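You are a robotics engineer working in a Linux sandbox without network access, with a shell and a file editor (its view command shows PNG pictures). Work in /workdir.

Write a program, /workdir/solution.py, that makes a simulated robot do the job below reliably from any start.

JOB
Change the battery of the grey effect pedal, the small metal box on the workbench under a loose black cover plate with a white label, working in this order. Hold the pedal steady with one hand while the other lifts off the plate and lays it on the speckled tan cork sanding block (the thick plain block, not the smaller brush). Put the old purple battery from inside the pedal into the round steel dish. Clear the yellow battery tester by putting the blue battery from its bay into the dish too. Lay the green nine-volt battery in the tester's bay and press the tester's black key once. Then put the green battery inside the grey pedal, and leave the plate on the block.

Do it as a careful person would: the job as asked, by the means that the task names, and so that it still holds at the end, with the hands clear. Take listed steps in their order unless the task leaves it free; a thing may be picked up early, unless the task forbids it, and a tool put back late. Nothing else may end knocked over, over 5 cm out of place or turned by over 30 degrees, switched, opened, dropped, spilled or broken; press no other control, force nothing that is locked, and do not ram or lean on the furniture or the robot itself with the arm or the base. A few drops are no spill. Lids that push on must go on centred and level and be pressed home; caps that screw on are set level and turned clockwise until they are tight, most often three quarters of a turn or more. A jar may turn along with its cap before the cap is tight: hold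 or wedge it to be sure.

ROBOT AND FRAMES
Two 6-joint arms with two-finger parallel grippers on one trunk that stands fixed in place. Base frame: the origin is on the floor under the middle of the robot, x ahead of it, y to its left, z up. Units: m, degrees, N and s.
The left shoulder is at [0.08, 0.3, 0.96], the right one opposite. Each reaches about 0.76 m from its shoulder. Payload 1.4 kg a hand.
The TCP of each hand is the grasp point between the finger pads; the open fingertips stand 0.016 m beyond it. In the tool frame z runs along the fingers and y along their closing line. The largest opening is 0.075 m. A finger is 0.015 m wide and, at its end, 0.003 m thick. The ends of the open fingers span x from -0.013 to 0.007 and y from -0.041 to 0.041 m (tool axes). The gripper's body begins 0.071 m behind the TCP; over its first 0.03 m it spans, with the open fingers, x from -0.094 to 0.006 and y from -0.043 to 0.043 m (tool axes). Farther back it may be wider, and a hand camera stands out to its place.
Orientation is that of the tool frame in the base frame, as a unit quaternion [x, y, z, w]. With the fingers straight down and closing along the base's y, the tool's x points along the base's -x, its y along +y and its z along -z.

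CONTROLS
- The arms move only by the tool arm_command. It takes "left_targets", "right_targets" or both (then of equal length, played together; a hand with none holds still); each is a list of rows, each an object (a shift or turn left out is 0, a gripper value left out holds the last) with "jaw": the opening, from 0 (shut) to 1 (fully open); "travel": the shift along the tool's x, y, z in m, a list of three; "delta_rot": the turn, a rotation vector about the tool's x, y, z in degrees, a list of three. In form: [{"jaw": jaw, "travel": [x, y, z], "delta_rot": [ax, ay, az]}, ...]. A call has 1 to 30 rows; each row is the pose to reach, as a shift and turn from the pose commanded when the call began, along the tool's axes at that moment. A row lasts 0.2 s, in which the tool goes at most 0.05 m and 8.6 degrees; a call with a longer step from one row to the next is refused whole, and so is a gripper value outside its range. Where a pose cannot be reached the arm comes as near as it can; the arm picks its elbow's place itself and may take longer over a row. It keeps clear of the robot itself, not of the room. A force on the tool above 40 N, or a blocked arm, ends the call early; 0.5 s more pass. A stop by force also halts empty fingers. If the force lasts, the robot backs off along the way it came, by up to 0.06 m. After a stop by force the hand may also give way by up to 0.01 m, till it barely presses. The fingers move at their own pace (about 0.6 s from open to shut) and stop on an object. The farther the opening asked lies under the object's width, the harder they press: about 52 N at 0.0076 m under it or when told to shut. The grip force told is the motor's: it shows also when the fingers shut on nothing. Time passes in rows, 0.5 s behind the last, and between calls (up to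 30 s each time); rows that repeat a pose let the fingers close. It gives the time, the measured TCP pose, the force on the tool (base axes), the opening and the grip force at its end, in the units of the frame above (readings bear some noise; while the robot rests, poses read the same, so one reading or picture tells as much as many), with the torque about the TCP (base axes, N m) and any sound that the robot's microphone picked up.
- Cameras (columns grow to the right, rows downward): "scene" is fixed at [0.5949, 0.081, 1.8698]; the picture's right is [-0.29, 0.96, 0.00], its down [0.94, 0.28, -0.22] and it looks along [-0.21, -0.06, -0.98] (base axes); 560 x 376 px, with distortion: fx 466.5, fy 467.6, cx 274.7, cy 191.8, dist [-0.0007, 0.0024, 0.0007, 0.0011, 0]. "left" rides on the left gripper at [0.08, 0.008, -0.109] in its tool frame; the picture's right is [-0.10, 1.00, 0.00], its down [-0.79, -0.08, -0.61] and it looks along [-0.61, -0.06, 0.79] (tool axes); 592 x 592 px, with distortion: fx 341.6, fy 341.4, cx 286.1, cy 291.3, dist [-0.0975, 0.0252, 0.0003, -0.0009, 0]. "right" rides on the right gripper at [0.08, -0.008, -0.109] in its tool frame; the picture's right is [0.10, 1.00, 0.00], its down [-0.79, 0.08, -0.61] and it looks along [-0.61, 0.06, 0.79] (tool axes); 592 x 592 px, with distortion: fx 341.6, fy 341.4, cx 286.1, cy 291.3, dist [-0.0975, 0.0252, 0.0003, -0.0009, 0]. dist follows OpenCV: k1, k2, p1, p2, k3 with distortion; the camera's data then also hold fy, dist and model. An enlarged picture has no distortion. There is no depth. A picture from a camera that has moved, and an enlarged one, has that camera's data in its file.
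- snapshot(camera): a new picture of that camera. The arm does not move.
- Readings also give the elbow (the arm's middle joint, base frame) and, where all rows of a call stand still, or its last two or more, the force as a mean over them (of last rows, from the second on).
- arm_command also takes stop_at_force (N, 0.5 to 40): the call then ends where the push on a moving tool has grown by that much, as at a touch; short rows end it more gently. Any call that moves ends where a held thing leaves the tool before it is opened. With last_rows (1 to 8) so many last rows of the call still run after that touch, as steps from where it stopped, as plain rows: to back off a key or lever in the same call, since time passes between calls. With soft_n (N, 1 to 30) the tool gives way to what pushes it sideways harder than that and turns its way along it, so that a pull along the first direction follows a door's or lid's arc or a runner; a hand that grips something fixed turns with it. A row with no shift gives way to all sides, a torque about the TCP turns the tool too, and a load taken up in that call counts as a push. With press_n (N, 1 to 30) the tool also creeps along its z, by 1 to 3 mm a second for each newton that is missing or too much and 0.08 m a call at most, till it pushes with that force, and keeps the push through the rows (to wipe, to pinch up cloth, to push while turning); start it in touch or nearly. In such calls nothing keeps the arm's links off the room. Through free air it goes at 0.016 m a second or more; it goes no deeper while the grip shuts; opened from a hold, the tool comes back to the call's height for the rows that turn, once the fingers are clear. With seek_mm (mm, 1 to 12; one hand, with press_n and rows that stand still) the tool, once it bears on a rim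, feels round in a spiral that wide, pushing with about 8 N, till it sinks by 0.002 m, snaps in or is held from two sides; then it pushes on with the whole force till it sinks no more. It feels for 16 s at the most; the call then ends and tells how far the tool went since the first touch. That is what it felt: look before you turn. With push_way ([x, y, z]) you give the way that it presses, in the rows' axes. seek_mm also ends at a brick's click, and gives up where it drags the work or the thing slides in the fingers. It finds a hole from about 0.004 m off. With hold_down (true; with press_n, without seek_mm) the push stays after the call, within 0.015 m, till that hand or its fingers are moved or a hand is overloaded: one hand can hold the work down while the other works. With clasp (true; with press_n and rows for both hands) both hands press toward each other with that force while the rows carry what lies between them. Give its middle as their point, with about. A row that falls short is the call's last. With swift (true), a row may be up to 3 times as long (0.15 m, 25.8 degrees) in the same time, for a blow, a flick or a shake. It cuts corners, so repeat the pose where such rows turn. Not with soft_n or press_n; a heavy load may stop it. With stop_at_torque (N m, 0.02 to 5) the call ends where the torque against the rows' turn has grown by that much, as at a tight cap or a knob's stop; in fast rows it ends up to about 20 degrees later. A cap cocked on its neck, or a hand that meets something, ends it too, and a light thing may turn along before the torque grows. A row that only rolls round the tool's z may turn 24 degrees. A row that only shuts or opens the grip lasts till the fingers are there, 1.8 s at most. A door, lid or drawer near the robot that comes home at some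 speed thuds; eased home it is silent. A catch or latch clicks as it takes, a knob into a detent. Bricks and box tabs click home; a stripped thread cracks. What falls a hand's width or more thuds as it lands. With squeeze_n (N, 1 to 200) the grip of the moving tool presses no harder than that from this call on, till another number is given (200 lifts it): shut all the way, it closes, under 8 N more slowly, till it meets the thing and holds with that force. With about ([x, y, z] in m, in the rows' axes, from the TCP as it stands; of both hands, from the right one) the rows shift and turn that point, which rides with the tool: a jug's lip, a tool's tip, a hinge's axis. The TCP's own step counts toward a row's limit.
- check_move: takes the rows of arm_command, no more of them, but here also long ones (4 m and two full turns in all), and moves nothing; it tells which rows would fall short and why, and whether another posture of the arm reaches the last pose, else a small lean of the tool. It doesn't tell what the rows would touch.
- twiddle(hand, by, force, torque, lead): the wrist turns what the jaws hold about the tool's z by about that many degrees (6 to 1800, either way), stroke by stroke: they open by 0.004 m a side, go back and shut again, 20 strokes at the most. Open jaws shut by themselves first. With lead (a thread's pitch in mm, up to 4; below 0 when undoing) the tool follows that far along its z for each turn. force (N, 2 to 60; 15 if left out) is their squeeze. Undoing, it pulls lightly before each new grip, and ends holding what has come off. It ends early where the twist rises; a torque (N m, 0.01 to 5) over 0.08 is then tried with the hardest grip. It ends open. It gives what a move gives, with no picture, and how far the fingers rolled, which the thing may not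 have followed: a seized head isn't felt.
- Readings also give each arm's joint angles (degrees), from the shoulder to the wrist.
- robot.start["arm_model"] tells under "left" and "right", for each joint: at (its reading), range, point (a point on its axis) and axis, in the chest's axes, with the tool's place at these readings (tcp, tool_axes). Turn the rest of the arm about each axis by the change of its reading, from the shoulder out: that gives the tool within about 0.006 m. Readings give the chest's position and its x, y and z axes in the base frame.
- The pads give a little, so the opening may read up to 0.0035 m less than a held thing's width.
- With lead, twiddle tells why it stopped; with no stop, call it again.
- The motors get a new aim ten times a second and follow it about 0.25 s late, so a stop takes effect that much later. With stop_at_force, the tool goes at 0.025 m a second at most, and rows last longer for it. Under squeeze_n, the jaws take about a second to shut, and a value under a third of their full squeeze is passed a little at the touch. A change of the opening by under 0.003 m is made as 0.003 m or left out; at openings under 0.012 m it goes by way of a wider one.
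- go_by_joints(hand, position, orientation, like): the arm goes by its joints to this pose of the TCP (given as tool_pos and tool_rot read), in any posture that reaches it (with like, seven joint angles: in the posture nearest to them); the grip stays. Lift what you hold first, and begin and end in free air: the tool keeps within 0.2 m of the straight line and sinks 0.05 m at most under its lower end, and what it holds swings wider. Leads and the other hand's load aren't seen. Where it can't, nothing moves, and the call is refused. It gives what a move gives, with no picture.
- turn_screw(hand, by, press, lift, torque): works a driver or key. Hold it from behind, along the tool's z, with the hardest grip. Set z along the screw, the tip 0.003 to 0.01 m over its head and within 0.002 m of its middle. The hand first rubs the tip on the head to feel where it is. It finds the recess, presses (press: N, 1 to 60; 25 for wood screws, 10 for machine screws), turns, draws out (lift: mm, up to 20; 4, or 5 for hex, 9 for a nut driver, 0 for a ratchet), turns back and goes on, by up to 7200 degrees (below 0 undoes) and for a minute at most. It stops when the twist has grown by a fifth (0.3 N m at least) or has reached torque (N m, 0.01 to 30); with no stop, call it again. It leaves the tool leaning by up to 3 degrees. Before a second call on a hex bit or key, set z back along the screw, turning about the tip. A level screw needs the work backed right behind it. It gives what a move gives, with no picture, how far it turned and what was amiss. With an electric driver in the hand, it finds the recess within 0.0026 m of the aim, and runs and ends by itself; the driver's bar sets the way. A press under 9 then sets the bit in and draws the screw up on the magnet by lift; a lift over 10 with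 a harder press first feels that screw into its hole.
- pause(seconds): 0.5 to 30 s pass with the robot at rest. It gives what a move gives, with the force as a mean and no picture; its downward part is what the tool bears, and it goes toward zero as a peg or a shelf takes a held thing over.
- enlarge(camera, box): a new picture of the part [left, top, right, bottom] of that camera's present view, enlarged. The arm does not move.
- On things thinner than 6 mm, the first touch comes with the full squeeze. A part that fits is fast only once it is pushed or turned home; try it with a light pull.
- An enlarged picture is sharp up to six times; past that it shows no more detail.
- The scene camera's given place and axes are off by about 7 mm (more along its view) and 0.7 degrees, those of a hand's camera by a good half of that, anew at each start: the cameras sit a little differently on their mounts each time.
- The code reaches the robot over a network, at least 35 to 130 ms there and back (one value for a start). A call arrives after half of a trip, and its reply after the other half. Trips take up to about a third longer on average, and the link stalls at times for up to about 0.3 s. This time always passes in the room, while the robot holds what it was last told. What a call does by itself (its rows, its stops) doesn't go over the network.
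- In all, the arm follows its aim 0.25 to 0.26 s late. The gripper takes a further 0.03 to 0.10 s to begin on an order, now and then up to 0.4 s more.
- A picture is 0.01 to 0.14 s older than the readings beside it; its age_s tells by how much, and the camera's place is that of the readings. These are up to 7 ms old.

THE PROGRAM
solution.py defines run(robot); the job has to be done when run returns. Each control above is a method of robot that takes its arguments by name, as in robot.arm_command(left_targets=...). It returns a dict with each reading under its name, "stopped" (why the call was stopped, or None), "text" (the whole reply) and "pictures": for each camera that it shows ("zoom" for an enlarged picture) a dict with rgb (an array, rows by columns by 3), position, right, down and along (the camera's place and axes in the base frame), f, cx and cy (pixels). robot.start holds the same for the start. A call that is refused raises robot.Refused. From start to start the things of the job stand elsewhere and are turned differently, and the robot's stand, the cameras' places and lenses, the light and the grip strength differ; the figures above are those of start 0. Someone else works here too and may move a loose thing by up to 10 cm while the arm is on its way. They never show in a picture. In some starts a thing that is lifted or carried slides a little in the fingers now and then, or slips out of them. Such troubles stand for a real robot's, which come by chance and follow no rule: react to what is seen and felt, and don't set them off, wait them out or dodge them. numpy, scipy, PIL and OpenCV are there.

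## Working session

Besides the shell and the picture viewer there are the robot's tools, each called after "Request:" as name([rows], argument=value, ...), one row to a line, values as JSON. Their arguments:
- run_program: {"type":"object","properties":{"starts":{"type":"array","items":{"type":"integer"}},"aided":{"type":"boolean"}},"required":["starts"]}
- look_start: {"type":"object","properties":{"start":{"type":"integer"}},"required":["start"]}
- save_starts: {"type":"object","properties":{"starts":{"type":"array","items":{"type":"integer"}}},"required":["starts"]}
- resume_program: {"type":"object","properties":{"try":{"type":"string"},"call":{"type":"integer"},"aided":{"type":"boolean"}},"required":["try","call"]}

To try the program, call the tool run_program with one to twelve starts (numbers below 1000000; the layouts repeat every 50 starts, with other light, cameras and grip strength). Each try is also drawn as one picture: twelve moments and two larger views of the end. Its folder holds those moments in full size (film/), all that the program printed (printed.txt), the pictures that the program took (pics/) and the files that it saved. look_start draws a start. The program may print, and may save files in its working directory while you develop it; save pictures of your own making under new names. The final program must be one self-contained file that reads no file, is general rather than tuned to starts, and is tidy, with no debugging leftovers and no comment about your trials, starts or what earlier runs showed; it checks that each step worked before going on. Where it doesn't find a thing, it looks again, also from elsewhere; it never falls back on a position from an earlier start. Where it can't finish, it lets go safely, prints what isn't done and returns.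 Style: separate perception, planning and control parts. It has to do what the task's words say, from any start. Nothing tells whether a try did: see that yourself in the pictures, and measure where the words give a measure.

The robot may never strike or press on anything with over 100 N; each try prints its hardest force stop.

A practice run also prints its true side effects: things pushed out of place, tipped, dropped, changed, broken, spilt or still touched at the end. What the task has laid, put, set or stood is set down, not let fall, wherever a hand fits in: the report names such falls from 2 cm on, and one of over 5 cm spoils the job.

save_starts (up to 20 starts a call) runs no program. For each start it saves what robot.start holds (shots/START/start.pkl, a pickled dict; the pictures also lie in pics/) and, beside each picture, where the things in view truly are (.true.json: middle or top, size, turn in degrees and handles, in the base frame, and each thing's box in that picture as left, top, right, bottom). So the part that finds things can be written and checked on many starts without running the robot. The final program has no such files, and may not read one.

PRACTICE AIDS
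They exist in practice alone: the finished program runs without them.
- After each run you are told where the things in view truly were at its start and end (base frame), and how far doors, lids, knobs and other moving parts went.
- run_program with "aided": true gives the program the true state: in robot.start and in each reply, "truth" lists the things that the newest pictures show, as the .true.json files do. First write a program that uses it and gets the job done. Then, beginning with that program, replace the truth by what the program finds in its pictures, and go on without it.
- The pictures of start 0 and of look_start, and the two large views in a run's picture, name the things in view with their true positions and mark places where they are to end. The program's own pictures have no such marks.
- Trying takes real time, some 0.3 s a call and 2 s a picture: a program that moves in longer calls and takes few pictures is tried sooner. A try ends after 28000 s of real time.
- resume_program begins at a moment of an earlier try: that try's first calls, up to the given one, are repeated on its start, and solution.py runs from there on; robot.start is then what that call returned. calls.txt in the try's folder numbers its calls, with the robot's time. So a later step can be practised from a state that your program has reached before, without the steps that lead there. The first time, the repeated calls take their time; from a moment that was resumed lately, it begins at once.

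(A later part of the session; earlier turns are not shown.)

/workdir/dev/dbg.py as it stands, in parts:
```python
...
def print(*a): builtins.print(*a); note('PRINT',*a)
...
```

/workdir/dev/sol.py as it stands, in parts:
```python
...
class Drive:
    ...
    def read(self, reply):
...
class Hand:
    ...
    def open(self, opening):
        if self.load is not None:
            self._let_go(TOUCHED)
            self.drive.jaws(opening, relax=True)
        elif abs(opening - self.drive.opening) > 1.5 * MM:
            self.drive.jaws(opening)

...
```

```bash
cd /workdir; python3 - <<'EOF'
import re
for st in (127,):
    L=open(f'/workdir/runs/036_start{st}/trace.txt').read().split('\n')
    k=max(i for i,l in enumerate(L) if 'INJECTED' in l)
    for l in L[k:k+75]:
        if l.startswith('   #') and 'jaw' not in l and 'stopped' not in l: continue
        if 'steer' in l: continue
        print(l[:330])
EOF
```

```text
PRINT INJECTED DROP over the pedal
PRINT Trying again: the green battery slipped out of the right hand.
MOVE green battery
INSPECT green battery
  look #206 right 7.3s/m20 corr [ 0.1 -0.6 -0.9  0.3  0.1 -0. ] pla 0.97/61 e[-2.1  5.9  0.6]-0 | ped 0.93/201 e[-2.8  6.2  0. ]0 | tes 0.90/106 e[-3.1  6.4  0. ]-0 | dis 0.77/180 e[-2.7  5.4 -0. ] | pur 0.72/50 e[-2.3  6.5  0. ]0 | blu 0.91/39 e[-2.4  5.8  0.1]0 | gre 0.96/24 e[ 5.9 11.5 -8.5]3
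 plan 10.7s ('right green battery cost 2.27 at [513.9 -20.6 918.6] yaw 87 pitch 43 roll -2 open 37', '->', 'pedal', '')
   #207 t=405 right rows=1 jaw=37.0 [ 482.3  -29.6 1019.6] w=37.0 g=0 F= [2.6 0.7 1. ]
 approach right green battery cost 2.27 at [513.9 -20.6 918.6] yaw 87 pitch 43 roll -2 open 37
  look #209 right 6.3s/m29 corr [-1.1  2.4  0.3 -0.1 -0.   0.2] pla 0.87/181 e[-1.5  4.9  0.4]-0 | ped 0.80/265 e[-2.9  6.9  0. ]0 | blo 0.75/37 e[-0.8  9.1 -0. ]-1 | dis 0.79/129 e[-3.2  4.5 -0. ] | blu 0.88/21 e[-2.2  6.2  0.2]0 | gre? 0.10/40 e[ 5.9 11.5 -8.5]3
  look #211 right 5.2s/m29 corr [ 0.1  0.2 -0.  -0.   0.1 -0. ] pla 0.86/173 e[-1.3  4.8  0.4]-1 | ped 0.77/255 e[-2.9  7.2  0. ]0 | blo 0.75/29 e[-0.9  8.8 -0. ]-1 | dis 0.72/119 e[-3.6  4.2 -0. ] | blu 0.90/21 e[-2.   6.5  0.3]0 | gre? 0.08/39 e[ 5.9 11.5 -8.5]3
  lowered; off by [ 0.2  0.3 -1.2] () {'slack': inf}
  look #213 right 4.6s/m33 corr [ 0.3  0.1 -0.6 -0.1  0.  -0. ] pla 0.84/137 e[-1.5  4.7  0.4]-0 | ped 0.74/251 e[-2.8  7.7  0. ]0 | dis 0.78/74 e[-3.8  3.5 -0. ] | blu 0.77/21 e[-2.   6.7  0.4]0 | gre? 0.16/39 e[ 5.9 11.5 -8.5]3
  lowered; off by [ 0.3 -0.5  1.3] (0.0, np.float64(0.004373108128382948)) {}
   #215 t=435 right rows=1 jaw=0.0 [517.5 -27.  923. ] w=19.2 g=52 F= [6.5 1.  2.3]
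  look #217 right 6.8s/m23 corr [ 1.3 -0.6 -0.7 -0.2  0.1 -0.2] pla? 0.00/0 e[-1.5  4.7  0.4]-0 | ped? 0.15/240 e[  0.2  14.7 -34. ]2 | blo? 0.00/36 e[-0.9  8.8 -0. ]-1 | dis 0.70/86 e[-4.5  3.6 -0. ] | pur 0.71/15 e[-2.4  6.7  0. ]0 | gre* 0.00/27 e[ -1.   14.6 -10.2]0
     grip [ 6.8  0.  20.4] SLID yaw 87 pitch 41 roll -1 load tilt [ -0.4 -88.9]
 approach right pedal cost 0.01 at [496.1 -19.8 929. ] yaw 89 pitch 40 roll 0 open 21
  look #219 right 7.1s/m21 corr [-0.1 -0.3 -0.8 -0.1 -0.  -0. ] pla? 0.35/98 e[-1.5  4.7  0.4]-0 | ped? 0.01/45 e[ 16.2  11.7 -47. ]0 | blo? 0.00/45 e[-0.9  8.8 -0. ]-1 | dis 0.59/112 e[-4.   3.8 -0. ] | pur 0.74/24 e[-2.8  6.7  0. ]0 | gre* 0.00/29 e[ -1.1  13.8 -10.9]0
     grip [ 6.8  0.  20.4] SLID yaw 89 pitch 40 roll -1 load tilt [  0.6 -88.9]
PRINT Trying again: the pedal is not where it was.
  survey #220 2.9s pla 0.69/206 e[-1.5  4.7  0.4]-0 | ped 0.53/137 e[ 17.2  11.7 -47. ]0 | tes? 0.00/0 e[-3.1  6.4  0. ]-0 | dis 0.96/180 e[-4.   3.8 -0. ] | pur 0.99/47 e[-2.8  6.7  0. ]0 | blu 0.97/50 e[-2.   6.7  0.4]0
MOVE green battery
INSPECT pedal
  look #222 right 7.5s/m14 corr [ 1.2 -1.8 -0.7  0.3  0.   0.2] pla? 0.38/107 e[-1.5  4.7  0.4]-0 | ped? 0.08/109 e[ 30.2 -30.3 -78. ]68 | tes 0.89/124 e[-3.3  6.7  0. ]-0 | dis? 0.15/106 e[-4.   3.8 -0. ] | pur? 0.01/47 e[-2.8  6.7  0. ]0 | blu? 0.00/39 e[-2.   6.7  0.4]0 | gre* 0.09/15 e[  0.7   5.8 -12. ]0
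     grip [ 6.8  0.  20.4] SLID yaw 22 pitch 22 roll -1 load tilt [ 18.3 -71.6]
  survey #223 4.0s pla 0.69/206 e[-1.5  4.7  0.4]-0 | ped 0.31/250 e[-35.1 149.6 -79. ]29 | tes 0.78/178 e[-3.3  6.7  0. ]-0 | dis 0.98/180 e[-4.   3.8 -0. ] | pur 0.99/47 e[-2.8  6.7  0. ]0 | blu 0.97/50 e[-2.   6.7  0.4]0
  look #225 right 4.3s/m15 corr [-0.5  0.2  1.   0.   0.3  0.1] pla 0.59/107 e[-1.9  5.4  0.4]0 | ped? 0.00/48 e[ 56.9 -15.4 -69. ]18 | dis 0.90/121 e[-3.1  5.9 -0. ] | pur 0.72/50 e[-1.1  5.4  0. ]-0 | blu 0.79/32 e[-2.3  4.6  0.4]-1 | gre* 0.04/30 e[ 3.   6.2 -9.9]1
     grip [ 6.8  0.  20.4] SLID yaw 33 pitch 33 roll -1 load tilt [  6.8 -83.1]
  look #227 right 3.5s/m28 corr [-1.2 -0.2  0.8 -0.1  0.3  0.3] pla 0.63/117 e[-1.8  5.3  0.4]-0 | ped? 0.26/250 e[ 55.9  56.6 -85. ]-32 | dis 0.81/116 e[-2.1  5.2 -0. ] | pur 0.63/41 e[-1.7  5.7  0. ]-0 | blu 0.81/39 e[-2.5  5.   0.4]-0 | gre* 0.02/29 e[ 0.8  9.2 -8.5]0
     grip [ 6.8  0.  20.4] SLID yaw 82 pitch 37 roll 0 load tilt [  3.2 -86.8]
  look #229 right 3.9s/m15 corr [ 0.6 -0.6  0.4  0.1 -0.2 -0.1] pla 0.58/108 e[-2.   5.4  0.4]0 | ped? 0.00/48 e[ 45.9 -18.4 -60. ]18 | dis 0.89/117 e[-2.7  5.8 -0. ] | pur 0.71/50 e[-1.3  5.4  0. ]-0 | blu 0.86/31 e[-2.3  4.7  0.4]-0 | gre* 0.00/29 e[ 2.2  6.  -8.8]0
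     grip [ 6.8  0.  20.4] SLID yaw 32 pitch 34 roll -1 load tilt [  6.4 -83.5]
  look #231 right 3.2s/m14 corr [-0.8  1.2 -0.1  0.1 -0.1  0.2] pla? 0.46/129 e[-2.   5.4  0.4]0 | ped? 0.00/48 e[ 36.9  40.6 -90. ]22 | dis 0.65/110 e[-2.5  5.3 -0. ] | pur 0.92/38 e[-1.1  5.1  0. ]-0 | gre* 0.11/31 e[ 2.6  5.1 -9.1]1
     grip [ 6.8  0.  20.4] SLID yaw 29 pitch 29 roll -2 load tilt [ 11.4 -78.5]
  look #233 right 3.4s/m13 corr [ 1.6  0.6  1.  -0.1 -0.   0.1] pla? 0.05/38 e[-2.   5.4  0.4]0 | ped? 0.11/93 e[   0.9  255.6 -111. ]35 | tes 0.88/220 e[-3.5  6.6  0. ]0 | gre* 0.05/20 e[  0.9   4.1 -10.5]1
     grip [ 6.8  0.  20.4] SLID yaw 15 pitch 18 roll -1 load tilt [ 21.9 -68. ]
  look #235 right 1.6s/m21 corr [-0.6 -0.5 -1.3  0.2 -0.2  0.1] ped? 0.06/39 e[-102.1  335.6 -105. ]44 | tes 0.88/220 e[-3.4  6.6  0. ]0 | gre* 0.26/31 e[  2.1   4.6 -12.6]1
     grip [ 6.8  0.  20.4] SLID yaw 7 pitch 26 roll -1 load tilt [ 14.1 -75.9]
  look #237 right 3.3s/m12 corr [0. 0. 0. 0. 0. 0.] ped? 0.22/81 e[  -5.1  447.6 -116. ]53 | tes? 0.06/236 e[-3.4  6.6  0. ]0 | gre* 0.32/17 e[ -0.6   4.7 -11.6]2
     grip [ 6.8  0.  20.4] SLID yaw -2 pitch 15 roll -1 load tilt [ 25.2 -64.7]
  look #239 right 4.5s/m30 corr [-0.   0.3  0.7 -0.3 -0.1 -0.3] pla 0.99/35 e[-2.   5.4  0.4]0 | ped? 0.03/46 e[-56.1 134.6 -95. ]30 | tes 0.89/76 e[-1.8  7.7  0. ]-2 | dis? 0.09/128 e[-2.5  5.3 -0. ] | pur? 0.00/46 e[-1.1  5.1  0. ]-0 | blu? 0.02/38 e[-2.3  4.7  0.4]-0 | gre* 0.02/29 e[  3.2   6.4 -10.8]1
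     grip [ 6.8  0.  20.4] SLID yaw 20 pitch 34 roll -1 load tilt [  6.6 -83.2]
  look #241 right 4.5s/m23 corr [-1.   1.6  0.2 -0.  -0.3 -0.4] ped? 0.07/15 e[-64.1 169.6 -98. ]32 | tes 0.91/154 e[-1.7  7.3  0. ]-0 | dis? 0.09/121 e[-2.5  5.3 -0. ] | pur? 0.00/44 e[-1.1  5.1  0. ]-0 | blu? 0.00/39 e[-2.3  4.7  0.4]-0 | gre* 0.06/30 e[ 2.2  7.4 -9.9]1
     grip [ 6.8  0.  20.4] SLID yaw 18 pitch 30 roll -1 load tilt [ 10.5 -79.4]
  look #243 right 2.3s/m32 corr [-1.  -0.8  0.  -0.3 -0.1  0.1] ped? 0.22/79 e[-167.1  429.6  -87. ]50 | tes 0.94/117 e[-1.6  7.4  0. ]-0 | gre* 0.18/31 e[ 1.6  5.8 -9.8]1
     grip [ 6.8  0.  20.4] SLID yaw 0 pitch 33 roll -1 load tilt [  7.6 -82.3]
  look #245 right 2.1s/m14 corr [ 0.3 -0.9  0.4  0.   0.4 -0.2] ped 0.01/16 e[-109.1   83.9 -106. ]29 | dis 0.55/180 e[-0.9  7.8 -0. ] | pur 0.61/50 e[-0.7 10.4  0. ]5 | blu 0.90/39 e[-0.5  7.9  0.4]-0 | gre* 0.05/21 e[ 2.8  7.6 -8.3]1
     grip [ 6.8  0.  20.4] SLID yaw 21 pitch 41 roll -1 load tilt [ -0.3 -88.8]
  look #247 right 2.6s/m31 corr [ 2.4 -0.9 -1.7  0.3  0.3  1.2] pla 0.54/70 e[-1.4  6.2  0.4]1 | ped? 0.00/50 e[ 52.9 -15.1 -66. ]17 | dis 0.89/126 e[-2.   8.5 -0. ] | pur 0.71/50 e[-0.3  9.2  0. ]4 | blu 0.74/34 e[-0.7  7.7  0.4]-0 | gre* 0.00/28 e[ 3.5  6.5 -8.7]1
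     grip [ 6.8  0.  20.4] SLID yaw 34 pitch 34 roll -1 load tilt [  6.5 -83.4]
  look #249 right 5.5s/m25 corr [-1.8  1.   0.6  0.2 -0.3 -0.4] ped? 0.03/38 e[-152.1  216.9  -88. ]38 | tes 0.97/144 e[-1.2  7.3  0. ]0 | dis? 0.11/146 e[-2.   8.5 -0. ] | pur? 0.01/15 e[-0.3  9.2  0. ]4 | gre* 0.01/29 e[  2.2   5.4 -10.1]1
```

```bash
cd /workdir && wc -l src/*.py && cat src/70_job.py
```

```text
   113 src/10_geometry.py
   334 src/20_shapes.py
   359 src/30_vision.py
    79 src/32_search.py
   296 src/34_scene.py
    87 src/40_arm_model.py
   135 src/41_goals.py
   366 src/42_grasps.py
   111 src/60_drive.py
   212 src/62_hand.py
   167 src/64_lookout.py
   288 src/70_job.py
  2547 total
# ======================================================================================
# Control: the job
# ======================================================================================

class Job:
    """The steps of the battery change; each checks its result and may be tried again."""

    def __init__(self, robot):
        self.robot, self.scene = robot, Scene()
        self.planner = Planner(self.scene)
        self.crew = Crew(robot, self.planner)
        self.lookout = Lookout(robot, self.scene, self.planner, self.crew)
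        self.false_alarms, self.hold_opening, self.key_pressed = 0, None, False

    def persist(self, step, *arguments):
        """Carry out a step; after a mishap, draw back, take stock and begin it again."""
        self.false_alarms, mishap = 0, None
        for _ in range(9):
            try:
                if mishap:
                    self.recover(mishap)
                return step(*arguments)
            except (Mishap, self.robot.Refused) as error:
                mishap = error
                print(f"Trying again: {error.args[0]}.")
        raise Stuck(mishap.args[0])

    def recover(self, mishap):
        if isinstance(mishap, Slip):
            lost = mishap.args[1]
            lost.pose, lost.fell = self.scene.settled(lost), True
        # What is in the way of a blocked hand may be the other one, so that goes first.
        blocked = isinstance(mishap, Blocked) and mishap.args[1]
        for hand in sorted(self.crew.free(), key=lambda hand: hand is blocked):
            self.crew.withdraw(hand)
            if blocked and hand.load is None:
                self.crew.park(hand)
        if isinstance(mishap, Misplaced):
            self.false_alarms += 1
            self.lookout.survey()

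    def setback(self, hand, reason):
        """A mishap that speaks against the hand's present pose."""
        self.planner.setbacks.append(hand.pose)
        return Mishap(reason)

    def approach(self, move, aim, tolerance, last_gap):
        """Line the hand up over aim(), which is asked anew after each look.

        It looks from on high, from just over the things nearby, and from `last_gap` over the aim.
        """
        hand, anchor, planned = move.hand, move.anchor, aim()
        wanted = [anchor] * (anchor in self.scene.things)
        entry = max(last_gap, self.planner.headroom(planned, hand.tip_balls()))

        def check():
            self.lookout.look(hand, *wanted)
            shift, angle = aim().gap(planned)
            unseen = wanted and not anchor.measured and self.false_alarms < 3
            if shift > 0.015 or angle > 10 or unseen:
                self.planner.setbacks.append(planned)
                raise Misplaced(f"the {anchor.name} is not where it was")
            if clearance(hand.balls(), aim(), self.scene.standing(anchor), floor=False) < -4 * MM:
                raise Misplaced(f"something is in the way to the {anchor.name}")

        self.crew.travel(hand, hand.angles(planned.raised(entry)))
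        check()
        hand.follow([hand.angles(aim().raised(entry))], 0.06)
        for gap in (entry, last_gap) if entry > last_gap + 8 * MM else (entry,):
            if gap < entry:
                hand.lower(aim().raised(gap).p, slack=np.inf)
            for _ in range(5):
                check()
                if hand.steer(aim().raised(gap), tolerance):
                    break

    def pick(self, move):
        hand, thing = move.hand, move.anchor
        run_up = self.planner.run_up(move, self.crew.fixed())

        def aim():
            return thing.pose @ move.tool.shifted(run_up)

        hand.open(move.opening)
        depth = thing.top - lowest(hand.tip_balls(), aim())
        spare = (move.opening - width_at(thing, move.tool)) / 2
        tolerance = 1.2 * MM if run_up.any() else float(np.clip(spare / 3, 0.6 * MM, 1.2 * MM))
        self.approach(move, aim, tolerance, depth + 6 * MM)
        short = hand.lower(aim().p, max(0.0, 7.5 * MM - depth), depth / 3)
        if short > max(0.55 * depth, 1.8 * MM) or run_up.any() and not self.slide_in(move, -run_up):
            thing.doubt = thing.doubt + TOUCHED
            raise self.setback(hand, f"the fingers do not get round the {thing.name}")
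        lift = self.planner.lift(thing, thing.pose)
        hand.take(thing, 60)
        hand.rise(lift)

    def slide_in(self, move, way):
        """Step level along `way` till the fingers are round the thing; tells if they get there."""
        hand, thing, ahead = move.hand, move.anchor, move.anchor.pose.R @ unit(way)
        for _ in range(math.ceil(np.linalg.norm(way) / 0.007) + 4):
            self.lookout.look(hand, thing)
            goal = thing.pose @ move.tool
            rest = (goal.p - hand.pose.p) @ ahead
            if rest < 3 * MM and (np.abs(hand.miss(goal)[[0, 2]]) < 4 * MM).all():
                return True
            hand.trim(goal.shifted(-ahead * rest), 0.8 * MM)
            hand.go(Pose(goal.p - ahead * max(0.0, rest - 8 * MM), hand.pose.R), 0.025, free=False)
            thing.doubt = thing.doubt + spread(1.5 * MM, 2, 0, 0)
        return False

    def put(self, hand, stop, goal):
        """Set the hand's load down at a stop on the way to the goal, or at the goal itself."""
        thing, balls = hand.load, hand.load.shape.balls
        self.lookout.look(hand)
        choice = self.planner.set_down(self.crew.free(), hand, stop, goal, self.crew.fixed())
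        if choice is None:
            raise Stuck(f"there is no place for the {thing.name}")
        move, stop = choice
        spot = move.tool @ hand.grip.inverse()

        def aim(R=None):
            """The planned tool pose, shifted for how the load now sits in the fingers."""
            tool, wanted = move.anchor.pose @ move.tool, move.anchor.pose @ spot
            tool = Pose(tool.p, tool.R if R is None else R)
            actual = tool @ hand.grip.inverse()
            higher = lowest(balls, wanted) - lowest(balls, actual)
            return tool.shifted([*(wanted.p - actual.p)[:2], higher])

        rest = move.anchor.pose @ spot
        drop = lowest(balls, rest) - self.scene.support(rest.p)
        self.approach(move, aim, stop.tolerance, self.planner.lift(thing, rest))
        if hand.lower(aim(hand.pose.R).p, 4 * MM * (drop < 2 * MM), 3 * MM) > 5.5 * MM:
            raise self.setback(hand, f"the {thing.name} meets something on its way down")
        hand.open(move.opening)
        thing.pose, thing.fell = self.scene.settled(thing), False
        self.crew.withdraw(hand)

    def move(self, thing, goal):
        """Get a thing to its goal, and see that it is there."""
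        crew, lookout, hand = self.crew, self.lookout, self.crew.carrier()
        for detours in range(6):
            stop = None
            if not thing.held:
                self.release_pedal()
                lookout.inspect(thing, hand)
                if goal.anchor.pose is not None and goal.met(thing) and not thing.fell:
                    return
            if not goal.anchor.measured:
                lookout.inspect(goal.anchor)
            if thing is self.scene.plate and not thing.held:
                self.lift_plate(goal)
            if not thing.held:
                carry = self.planner.next_carry(crew.hands, thing, goal, detours)
                if carry is None and goal.met(thing):
                    return
                if carry is None:
                    raise Stuck(f"no hand can take the {thing.name} to the {goal.anchor.name}")
                pick, stop = carry
                self.pick(pick)
            hand = crew.carrier()
            self.put(hand, stop, goal)
        raise Stuck(f"the {thing.name} does not get to the {goal.anchor.name}")

    def lift_plate(self, goal):
        """Hold the pedal and take the plate. Once that is off, it may be taken without a hold."""
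        if not self.scene.pedal.measured:
            self.lookout.inspect(self.scene.pedal)
        pair = self.planner.hold_and_pick(self.crew.hands, goal)
        if pair:
            self.hold_pedal(pair[0])
            self.pick(pair[1])
        elif self.scene.covered(self.scene.pedal):
            raise Stuck("the pedal cannot be held while its plate is lifted")

    def hold_pedal(self, move):
        """Pinch the pedal. Shut all the way on a corner, the fingers could wring it round."""
        crew, hand, pedal = self.crew, move.hand, move.anchor
        corner = abs(move.tool.R[1, 1]) > 0.2
        least, push = (9 * MM, 2.5 * MM) if corner else (0.0, 0.0)
        self.lookout.inspect(pedal, hand)
        hand.open(move.opening)
        self.approach(move, lambda: pedal.pose @ move.tool, 1.5 * MM, 16 * MM)
        if hand.lower((pedal.pose @ move.tool).p, push, 2.5 * MM - push / 2) > 4 * MM - push / 2:
            raise self.setback(hand, "the fingers do not get round the pedal's wall")
        hand.drive.jaws(least, 12)
        for thing in (pedal, self.scene.plate):
            thing.doubt = thing.doubt + ROUGH
        if not least + 1.3 * MM < hand.drive.opening < move.opening - 2 * MM:
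            hand.open(move.opening)
            raise self.setback(hand, "the fingers missed the pedal's wall")
        crew.holder, self.hold_opening = hand, move.opening

    def release_pedal(self):
        hand, self.crew.holder = self.crew.holder, None
        if hand is not None:
            hand.open(self.hold_opening)
            self.scene.pedal.doubt = ROUGH
            self.crew.withdraw(hand)

    def test_battery(self):
        """Lay the green battery in the bay and press the key; its click tells that it went down."""
        tester, green = self.scene.tester, self.scene.green
        if self.key_pressed:
            return
        bay = InBay(self.scene, tester)
        self.move(green, bay)
        if green.trust < 0.88:
            # From one side alone, a battery that leans on the bay's wall can pass for a level one.
            self.lookout.look_at(green.pose.p, green, 0.105, 55)
        move = min(map(self.planner.press, self.crew.hands), key=cost_of)
        if move is None:
            raise Stuck("no hand reaches the tester's key")
        hand = move.hand
        hand.open(0.0)
        self.approach(move, lambda: tester.pose @ move.tool, 1.2 * MM, 9 * MM)
        if not bay.met(green):
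            raise Misplaced("the green battery is no longer in the bay")
        hand.drive.sounds.clear()
        try:
            for push in (12 * MM, 24 * MM):
                if not any("click" in sound for sound in hand.drive.sounds):
                    hand.lower((tester.pose @ move.tool).p, push, np.inf)
            pressed_at = hand.pose
            hand.rise(0.02)
        finally:
            self.key_pressed = any("click" in sound for sound in hand.drive.sounds)
        if not self.key_pressed:
            self.planner.setbacks.append(pressed_at)
            raise Mishap("the key did not click")

    def review(self, goals):
        """See from above that all is where it was put, and mend what is not."""
        seen = self.lookout.survey()
        for thing, goal in goals:
            if thing not in seen or not goal.met(thing):
                self.move(thing, goal)

    def clear_hands(self):
        """Set down whatever is held, let go of the pedal and draw the hands back."""
        carrier = self.crew.carrier()
        if carrier:
            try:
                self.put(carrier, None, OnBench(self.scene, self.planner.stops(carrier.pose.p)))
            except (Mishap, Stuck):
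                if carrier.load is not None:
                    self.put_down_here(carrier)
        self.release_pedal()
        self.crew.park(*self.crew.idle())

    def put_down_here(self, hand):
        gap = lowest(hand.balls(), hand.pose) - self.scene.support(hand.load.pose.p)
        hand.lower(hand.pose.p - Z * gap, push=6 * MM)
        hand.open(min(OPENING, hand.drive.opening + 8 * MM))
        self.crew.withdraw(hand)

    def steps(self):
        """What is to be done, in its order: (words, method, arguments)."""
        scene = self.scene
        goals = [(scene.plate, OnBlock(scene, scene.block)),
                 (scene.purple, InDish(scene, scene.dish)),
                 (scene.blue, InDish(scene, scene.dish)),
                 (scene.green, InPedal(scene, scene.pedal))]
        return [("look over the bench", self.lookout.get_ready, ()),
                ("hold the pedal and lay its plate on the block", self.move, goals[0]),
                ("put the purple battery into the dish", self.move, goals[1]),
                ("put the blue battery into the dish", self.move, goals[2]),
                ("test the green battery", self.test_battery, ()),
                ("put the green battery into the pedal", self.move, goals[3]),
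                ("check the result", self.review, (goals,))]

    def run(self):
        to_do = self.steps()
        try:
            while to_do:
                self.persist(to_do[0][1], *to_do[0][2])
                to_do.pop(0)
        except Exception as reason:  # Whatever stops the job, the hands are to let go safely.
            print(f"Stopping: {reason}.")
        try:
            self.persist(self.clear_hands)
        except Stuck:
            to_do.append(("draw the hands back",))
        left_over = "; ".join(step[0] for step in to_do)
        print(f"Not done: {left_over}." if to_do else "The battery is changed.")


def run(robot):
    Job(robot).run()
```

```bash
cd /workdir && cat src/62_hand.py src/64_lookout.py
```

```text
# ======================================================================================
# Control: a hand with its camera
# ======================================================================================

class Hand:
    """Moves a gripper in true coordinates, and knows what it holds."""

    def __init__(self, robot, side):
        self.robot, self.side, self.sign = robot, side, 1 if side == "left" else -1
        self.drive = Drive(robot, side)
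        self.calibration = Calibration(self.drive.model)
        self.mount = self.drive.tool.inverse() @ View(robot.start["pictures"][side]).pose
        self.gains = None
        self.load = self.grip = self.firm_grip = None

    @property
    def pose(self):
        return self.calibration.pose(self.drive.q)

    def balls(self):
        balls = hand_balls(round(self.drive.opening, 3), self.sign)
        if self.load is None:
            return balls
        load = self.load.shape.balls
        return np.vstack([balls, np.c_[self.grip.local(load[:, :3]), load[:, 3]]])

    def tip_balls(self):
        """The points of the fingers and of their load."""
        balls = self.balls()
        return balls[balls[:, 3] == 0]

    def obstacle(self, pose=None, opening=None):
        """This hand as a thing to keep away from, as it is or as it will be."""
        q = self.drive.q if pose is None else self.calibration.solve(pose)[0]
        return Thing(f"{self.side} hand", hand_shape(opening or self.drive.opening, self.sign),
                     self.calibration.pose(q), self.drive.model.spine(q))

    # Seeing

    def calibrate_mount(self):
        """Fix the camera's place on the hand by where it sees the fingertips."""
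        reply = self.robot.enlarge(camera=self.side, box=[156, 150, 426, 420])
        view = View(reply["pictures"]["zoom"])
        view.pose = self.drive.tool.inverse() @ view.pose
        fingers = Thing("fingers", fingers_shape(self.drive.opening), Pose())
        fit = Fit(view, spread(4.5 * MM, 0.35), [(fingers, spread(0, 0))]).search()
        if fit.quality(fingers) < 0.65:
            return False
        self.mount = fit.camera
        return True

    def view(self):
        picture = self.robot.snapshot(camera=self.side)["pictures"][self.side]
        view = View(picture, 1.0 if self.gains is None else self.gains)
        view.pose = self.pose @ self.mount
        balls = hand_balls(round(self.drive.opening, 3), self.sign)
        x, y, z, radius = balls.T
        fingers, body = radius == 0, (radius > 0) & (x < 0) & (z > -0.1)
        for part in (fingers & (y > 0), fingers & (y < 0), body):
            view.cover(self.pose(balls[part, :3]), balls[part, 3] + 1.5 * MM)
        if self.gains is None:
            self.gains = view.balance()
        return view

    def check_grip(self, view, others):
        """Measure how the load sits in the fingers: it may slide and swing between them."""
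        load = self.load.at(self.pose @ self.firm_grip.inverse())
        slopes = np.kron(np.eye(2), self.pose.R)
        slopes[:3, 3:] = np.cross(self.pose.R.T, load.pose.p - self.pose(TIP)).T
        # One picture tells distances worst, so the pick may have been off along the line of sight.
        depth, fits = np.r_[unit(load.pose.p - view.pose.p) * 2 * MM, 0, 0, 0], []
        for slide, swing in ((1.2 * MM, 2), (5 * MM, 12)):
            play = np.diag(np.r_[slide, 0.8 * MM, slide, np.radians([1.5, swing, 1.5])] ** 2)
            doubt = slopes @ play @ slopes.T + np.outer(depth, depth)
            fits.append(Fit(view, spread(0, 0), [(load, doubt)], others).search(12, 2))
            if fits[0].quality(load) > 0.88 and fits[0].cost < 12:
                break
        firm, loose = (fit.quality(load) - 0.01 * fit.cost for fit in (fits[0], fits[-1]))
        fit = fits[-1] if loose > firm + 0.12 else fits[0]
        if fit.quality(load) > 0.5:
            self.load.pose = fit.pose_of(load)
            self.grip = self.load.pose.inverse() @ self.pose
            if fit is not fits[0]:
                self.firm_grip = self.grip

    def hide_in(self, view):
        """Mark this arm as hiding part of another camera's picture."""
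        joints, balls = self.drive.model.forward(self.drive.q)[1], self.balls()
        for k in range(1, 4):
            view.cover(joints[k:k + 2], np.full(2, 0.045))
        x, _, z, _ = balls.T
        for part in (z > -0.06, (z <= -0.06) & (x < 0), x >= 0.02):
            view.cover(self.pose(balls[part, :3]), balls[part, 3] + 4 * MM)

    # Moving

    def angles(self, pose):
        q, margin = self.calibration.solve(pose)
        if margin < 0.5:
            raise Mishap(f"the {self.side} arm does not reach there")
        return q

    def follow(self, path, speed, free=True):
        """Go through joint waypoints. Near full stretch the arm is given time to come to rest."""
        ends = Pose.stack([self.pose, self.calibration.pose(path[-1])])
        dwell = 5 if self.calibration.spare(ends).min() < 8 else 0
        stopped = self.drive.follow(path, speed, free, dwell)
        if self.load is not None:
            self.load.pose = self.pose @ self.grip.inverse()
            if stopped:
                self.drive.jaws(0.0)
            if not self.has_load():
                lost = self._let_go(TUMBLED)
                raise Slip(f"the {lost.name} slipped out of the {self.side} hand", lost)
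        if stopped:
            raise Blocked(f"the {self.side} arm stopped ({stopped})", self)

    def go(self, pose, speed=0.06, free=True):
        """Move the tool along a straight line."""
        count = math.ceil(max(self.pose.gap(pose)[0], MM) / 0.025)
        way = [self.angles(self.pose.toward(pose, (k + 1) / count)) for k in range(count)]
        self.follow(way, speed, free)

    def rise(self, by, speed=0.06):
        """Straight up as far as the arm reaches, else up at the shoulder."""
        goal = self.pose.raised(by)
        if self.calibration.solve(goal)[1] > 2 and self.calibration.spare(goal) > 5:
            self.go(goal, speed)
        else:
            self.follow([self.drive.q - np.eye(6)[1] * by / 0.008], speed)

    def miss(self, goal):
        """How far a goal is off: across the fingers, along them, in height and in heading."""
        across = unit(goal.R[:, 1] * [1, 1, 0])
        error, along = goal.p - self.pose.p, np.cross(across, Z)
        return np.array([error @ across, error @ along, error[2],
                         math.degrees(math.asin(self.pose.R[:, 1] @ along))])

    def trim(self, goal, tolerance):
        """Small sideways corrections, made at the wrist, where friction matters least."""
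        across, scale = unit(goal.R[:, 1] * [1, 1, 0]), np.array([1 / MM, 1 / MM, 0.3 / MM, 1])
        axes = np.array([across, np.cross(across, Z), Z])
        gain, last, height = 0.9, np.zeros(4), self.miss(goal)[2]
        for _ in range(4):
            miss = self.miss(goal) - [0, 0, height, 0]
            if (np.abs(miss) < 0.6 * np.array([tolerance, 1.5 * tolerance, np.inf, 1.2])).all():
                return
            if miss * scale @ last < -0.5 * last @ last:
                gain /= 2
            last, slopes = miss * scale, self.drive.model.slopes(self.drive.q)[1][:, 3:]
            slopes = scale[:, None] * np.vstack([axes @ slopes[:3], np.degrees(slopes[5])])
            step = np.linalg.solve(slopes.T @ slopes + 0.05 * np.eye(3), slopes.T @ last)
            step = np.r_[0, 0, 0, gain * np.clip(step, -2, 2)]
            self.follow([self.drive.q + step], 0.03, free=False)

    def steer(self, goal, tolerance):
        """Bring the tool closer to a goal; tells whether it was there already."""
        miss, angle = np.abs(self.miss(goal)), self.pose.gap(goal)[1]
        allowed = tolerance, 1.5 * tolerance + 0.5 * MM, 4 * MM, 1.2 + tolerance / MM / 2
        if (miss < allowed).all() and angle < 4:
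            return True
        if miss[:3].max() > 4 * MM or angle > 3:
            self.go(goal)
        self.trim(goal, tolerance)
        return False

    def lower(self, point, push=0.0, slack=2 * MM):
        """Down to a point in the present attitude; gives how far above it the tool ends.

        The arm is soft: aiming `push` lower only makes sure of a touch.
        """
        R, extra, short = self.pose.R, 0.0, np.inf
        for _ in range(3):
            self.go(Pose(point - Z * (push + extra), R), 0.025, free=False)
            last, short = short, self.pose.p[2] - point[2]
            if short < slack or last - short < 2 * MM:
                break
            extra = min(short, 5 * MM)
        return short

    # Gripping

    def _let_go(self, doubt):
        thing, self.load, self.grip, self.firm_grip = self.load, None, None, None
        thing.held, thing.handled, thing.doubt, thing.trust = False, True, doubt, 0.0
        return thing

    def open(self, opening):
        if self.load is not None:
            self._let_go(TOUCHED)
            self.drive.jaws(opening, relax=True)
        elif abs(opening - self.drive.opening) > 1.5 * MM:
            self.drive.jaws(opening)

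    def has_load(self):
        return -7 * MM < self.drive.opening - width_at(self.load, self.grip) < 4 * MM

    def take(self, thing, squeeze):
        """Shut the fingers on a thing."""
        opening = self.drive.opening
        self.drive.jaws(0.0, squeeze)
        self.load, self.grip = thing, seated(thing.pose.inverse() @ self.pose)
        if not self.has_load():
            self._let_go(TUMBLED)
            self.drive.jaws(opening)
            raise Mishap(f"the {self.side} hand missed the {thing.name}")
        # A battery held by its ends is shorter where the fingers are over its terminals.
        missing = max(0.0, width_at(thing, self.grip) - self.drive.opening - MM)
        self.grip = self.firm_grip = self.grip.shifted(-X * abs(self.grip.R[0, 1]) * missing / 2)
        thing.held = True


# ======================================================================================
# Control: both hands, and getting the cameras to where they see
# ======================================================================================

class Crew:
    """The two hands, which keep out of each other's way."""

    def __init__(self, robot, planner):
        self.planner, self.holder = planner, None
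        self.left, self.right = self.hands = Hand(robot, "left"), Hand(robot, "right")

    def free(self):
        return [hand for hand in self.hands if hand is not self.holder]

    def idle(self):
        return [hand for hand in self.free() if hand.load is None]

    def carrier(self):
        return next((hand for hand in self.hands if hand.load is not None), None)

    def fixed(self):
        """The hand that stays where it is, as an obstacle."""
        return [self.holder.obstacle()] if self.holder else []

    def screens(self, hand):
        return [other.obstacle() for other in self.hands if other is not hand]

    def travel(self, hand, q):
        """Over everything to a place above `q`, once the other hand is out of the way."""
        self.park(*(other for other in self.idle() if other is not hand))
        self._travel(hand, q)

    def _travel(self, hand, q):
        route = self.planner.route(hand, q, self.screens(hand))
        hand.follow(route, 0.15 if hand.load is None else 0.11)

    def park(self, *hands):
        for hand in hands:
            rest = Pose((0.27, 0.34 * hand.sign, 1.06), lean(0, 15))
            if hand.pose.gap(rest)[0] > 0.04:
                self._travel(hand, hand.angles(rest))

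    def withdraw(self, hand):
        """Straight up till the fingers and their load are over the things around them."""
        height = self.planner.headroom(hand.pose, hand.tip_balls())
        if height > 0:
            hand.rise(height + 2 * MM)


class Lookout:
    """Takes pictures and keeps the scene and the hands' calibrations up to date."""

    SWEEP = [(0.44, 0.12), (0.44, -0.12), (0.56, 0.2), (0.56, -0.2), (0.42, 0.32), (0.42, -0.32),
             (0.54, 0.02), (0.54, -0.02), (0.64, 0.3), (0.64, -0.3), (0.62, 0.08), (0.62, -0.08)]

    def __init__(self, robot, scene, planner, crew):
        self.robot, self.scene, self.planner, self.crew = robot, scene, planner, crew
        self.gains, self.last = None, None

    def look(self, hand, *wanted):
        """One picture from a hand: it places the hand, its load and the things in view.

        Gives the things that it shows; those `wanted` or missing are sought all over it.
        Where all seem out of place at once, it is more likely the hand that is.
        """
        scene, screens = self.scene, self.crew.screens(hand) + [hand.load] * (hand.load is not None)
        for jolted in (False, True):
            view = hand.view()
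            scene.fade_board(view)
            if hand.load is not None:
                hand.check_grip(view, scene.standing())
            camera_spread = hand.calibration.expect(hand.drive.q, view.pose, jolted)
            fit, seen, missing = scene.track(view, camera_spread, screens)
            if fit or len(missing) < 2:
                break
        camera, found = fit.camera if fit else view.pose, []
        for thing in scene.things:
            if thing in missing:
                thing.doubt, thing.trust = thing.doubt + ROUGH, min(thing.trust, 0.62)
            quality = fit.quality(thing) if thing in seen else 0.0
            unsure = not quality or max(quality, thing.trust) < 0.86
            if thing in missing or thing in wanted and unsure:
                least = min(0.85, max(thing.trust, 0.62 * (thing not in wanted)) + 0.05)
                found.append(scene.find(thing, view, camera, screens, max(least, quality + 0.05)))
        if any(found):
            fit, seen, _ = scene.track(view, camera_spread, screens)
        if fit:
            hand.calibration.learn(hand.drive.q, fit)
            self.last = view, fit.camera
        if hand.load is not None:
            hand.load.pose = hand.pose @ hand.grip.inverse()
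        return seen

    def survey(self):
        """A picture from the fixed camera, with the idle hands out of it; gives what it shows."""
        scene = self.scene
        self.crew.park(*self.crew.idle())
        view = View(self.robot.snapshot(camera="scene")["pictures"]["scene"],
                    1.0 if self.gains is None else self.gains)
        for hand in self.crew.hands:
            hand.hide_in(view)
        if self.gains is None:
            self.gains = view.balance()
        scene.fade_board(view)
        fit, seen, _ = scene.track(view, spread(3 * MM, 0.2), close=False)
        camera = fit.camera if fit else view.pose
        seen = seen + [thing for thing in scene.exposed() if thing not in seen
                       and scene.find(thing, view, camera, least=0.68 * thing.measured)]
        if len(self.crew.idle()) == 2:
            self.planner.places = scene.bare_places(view, camera)
        return seen

    def look_at(self, point, thing, distance, swing=0.0, hand=None):
        """Look at a point with the given hand or the nearer one; tells if the thing is seen.

        Where no arm gets that close, it looks from farther off.
        """
        carrier = self.crew.carrier()
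        viewers = sorted([carrier] if carrier else self.crew.free(),
                         key=lambda h: (h is not hand, -h.sign * point[1]))
        for farther, viewer in itertools.product((0, 0.04, 0.08, 0.13), viewers):
            q = self.planner.viewpoint(viewer, point, distance + farther, swing, self.crew.fixed())
            if q is not None:
                self.crew.travel(viewer, q)
                return thing in self.look(viewer, thing)
        return False

    def inspect(self, thing, hand=None):
        """Measure a thing from close by, seeking it all over the bench if need be."""
        for point, distance, swing in self._leads(thing):
            thing.trust = 0.0
            if self.look_at(point, thing, distance, swing, hand):
                if (np.linalg.norm(thing.pose.p - point) < 0.04 and distance < 0.15
                        or self.look_at(thing.pose.p, thing, 0.105, 0.0, hand)):
                    if thing in self.scene.batteries:
                        self.scene.read_print(thing, *self.last)
                    return
        raise Stuck(f"the {thing.name} cannot be found")

    def _leads(self, thing):
        """Points to look at, each with a distance and a swing of the hand."""
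        if thing.pose is not None:
            yield thing.pose.p, 0.105, 0
            thing.doubt = thing.doubt + ROUGH
        self.survey()
        for distance, swing in ((0.105, 0), (0.13, 50), (0.09, -50)):
            if thing.pose is not None:
                yield thing.pose.p, distance, swing
        for swing, (x, y) in itertools.product((0, 45), self.SWEEP):
            yield np.array([x, y, BENCH]), 0.16, swing

    def get_ready(self):
        """Raise the hands, find the things from above, and calibrate each hand's camera."""
        crew = self.crew
        for hand in crew.hands:
            if hand.pose.p[2] < 0.98:
                hand.go(Pose((0.28, 0.3 * hand.sign, 1.0), lean(0, 4)), 0.12)
        self.survey()
        for hand in crew.hands:
            for x, y in ((0.46, 0.1), (0.5, 0.24), (0.46, 0.34)):
                backdrop = np.array([x, y * hand.sign, BENCH])
                crew.travel(hand, self.planner.viewpoint(hand, backdrop, 0.16))
                if hand.calibrate_mount():
                    break
            self.look(hand)
```

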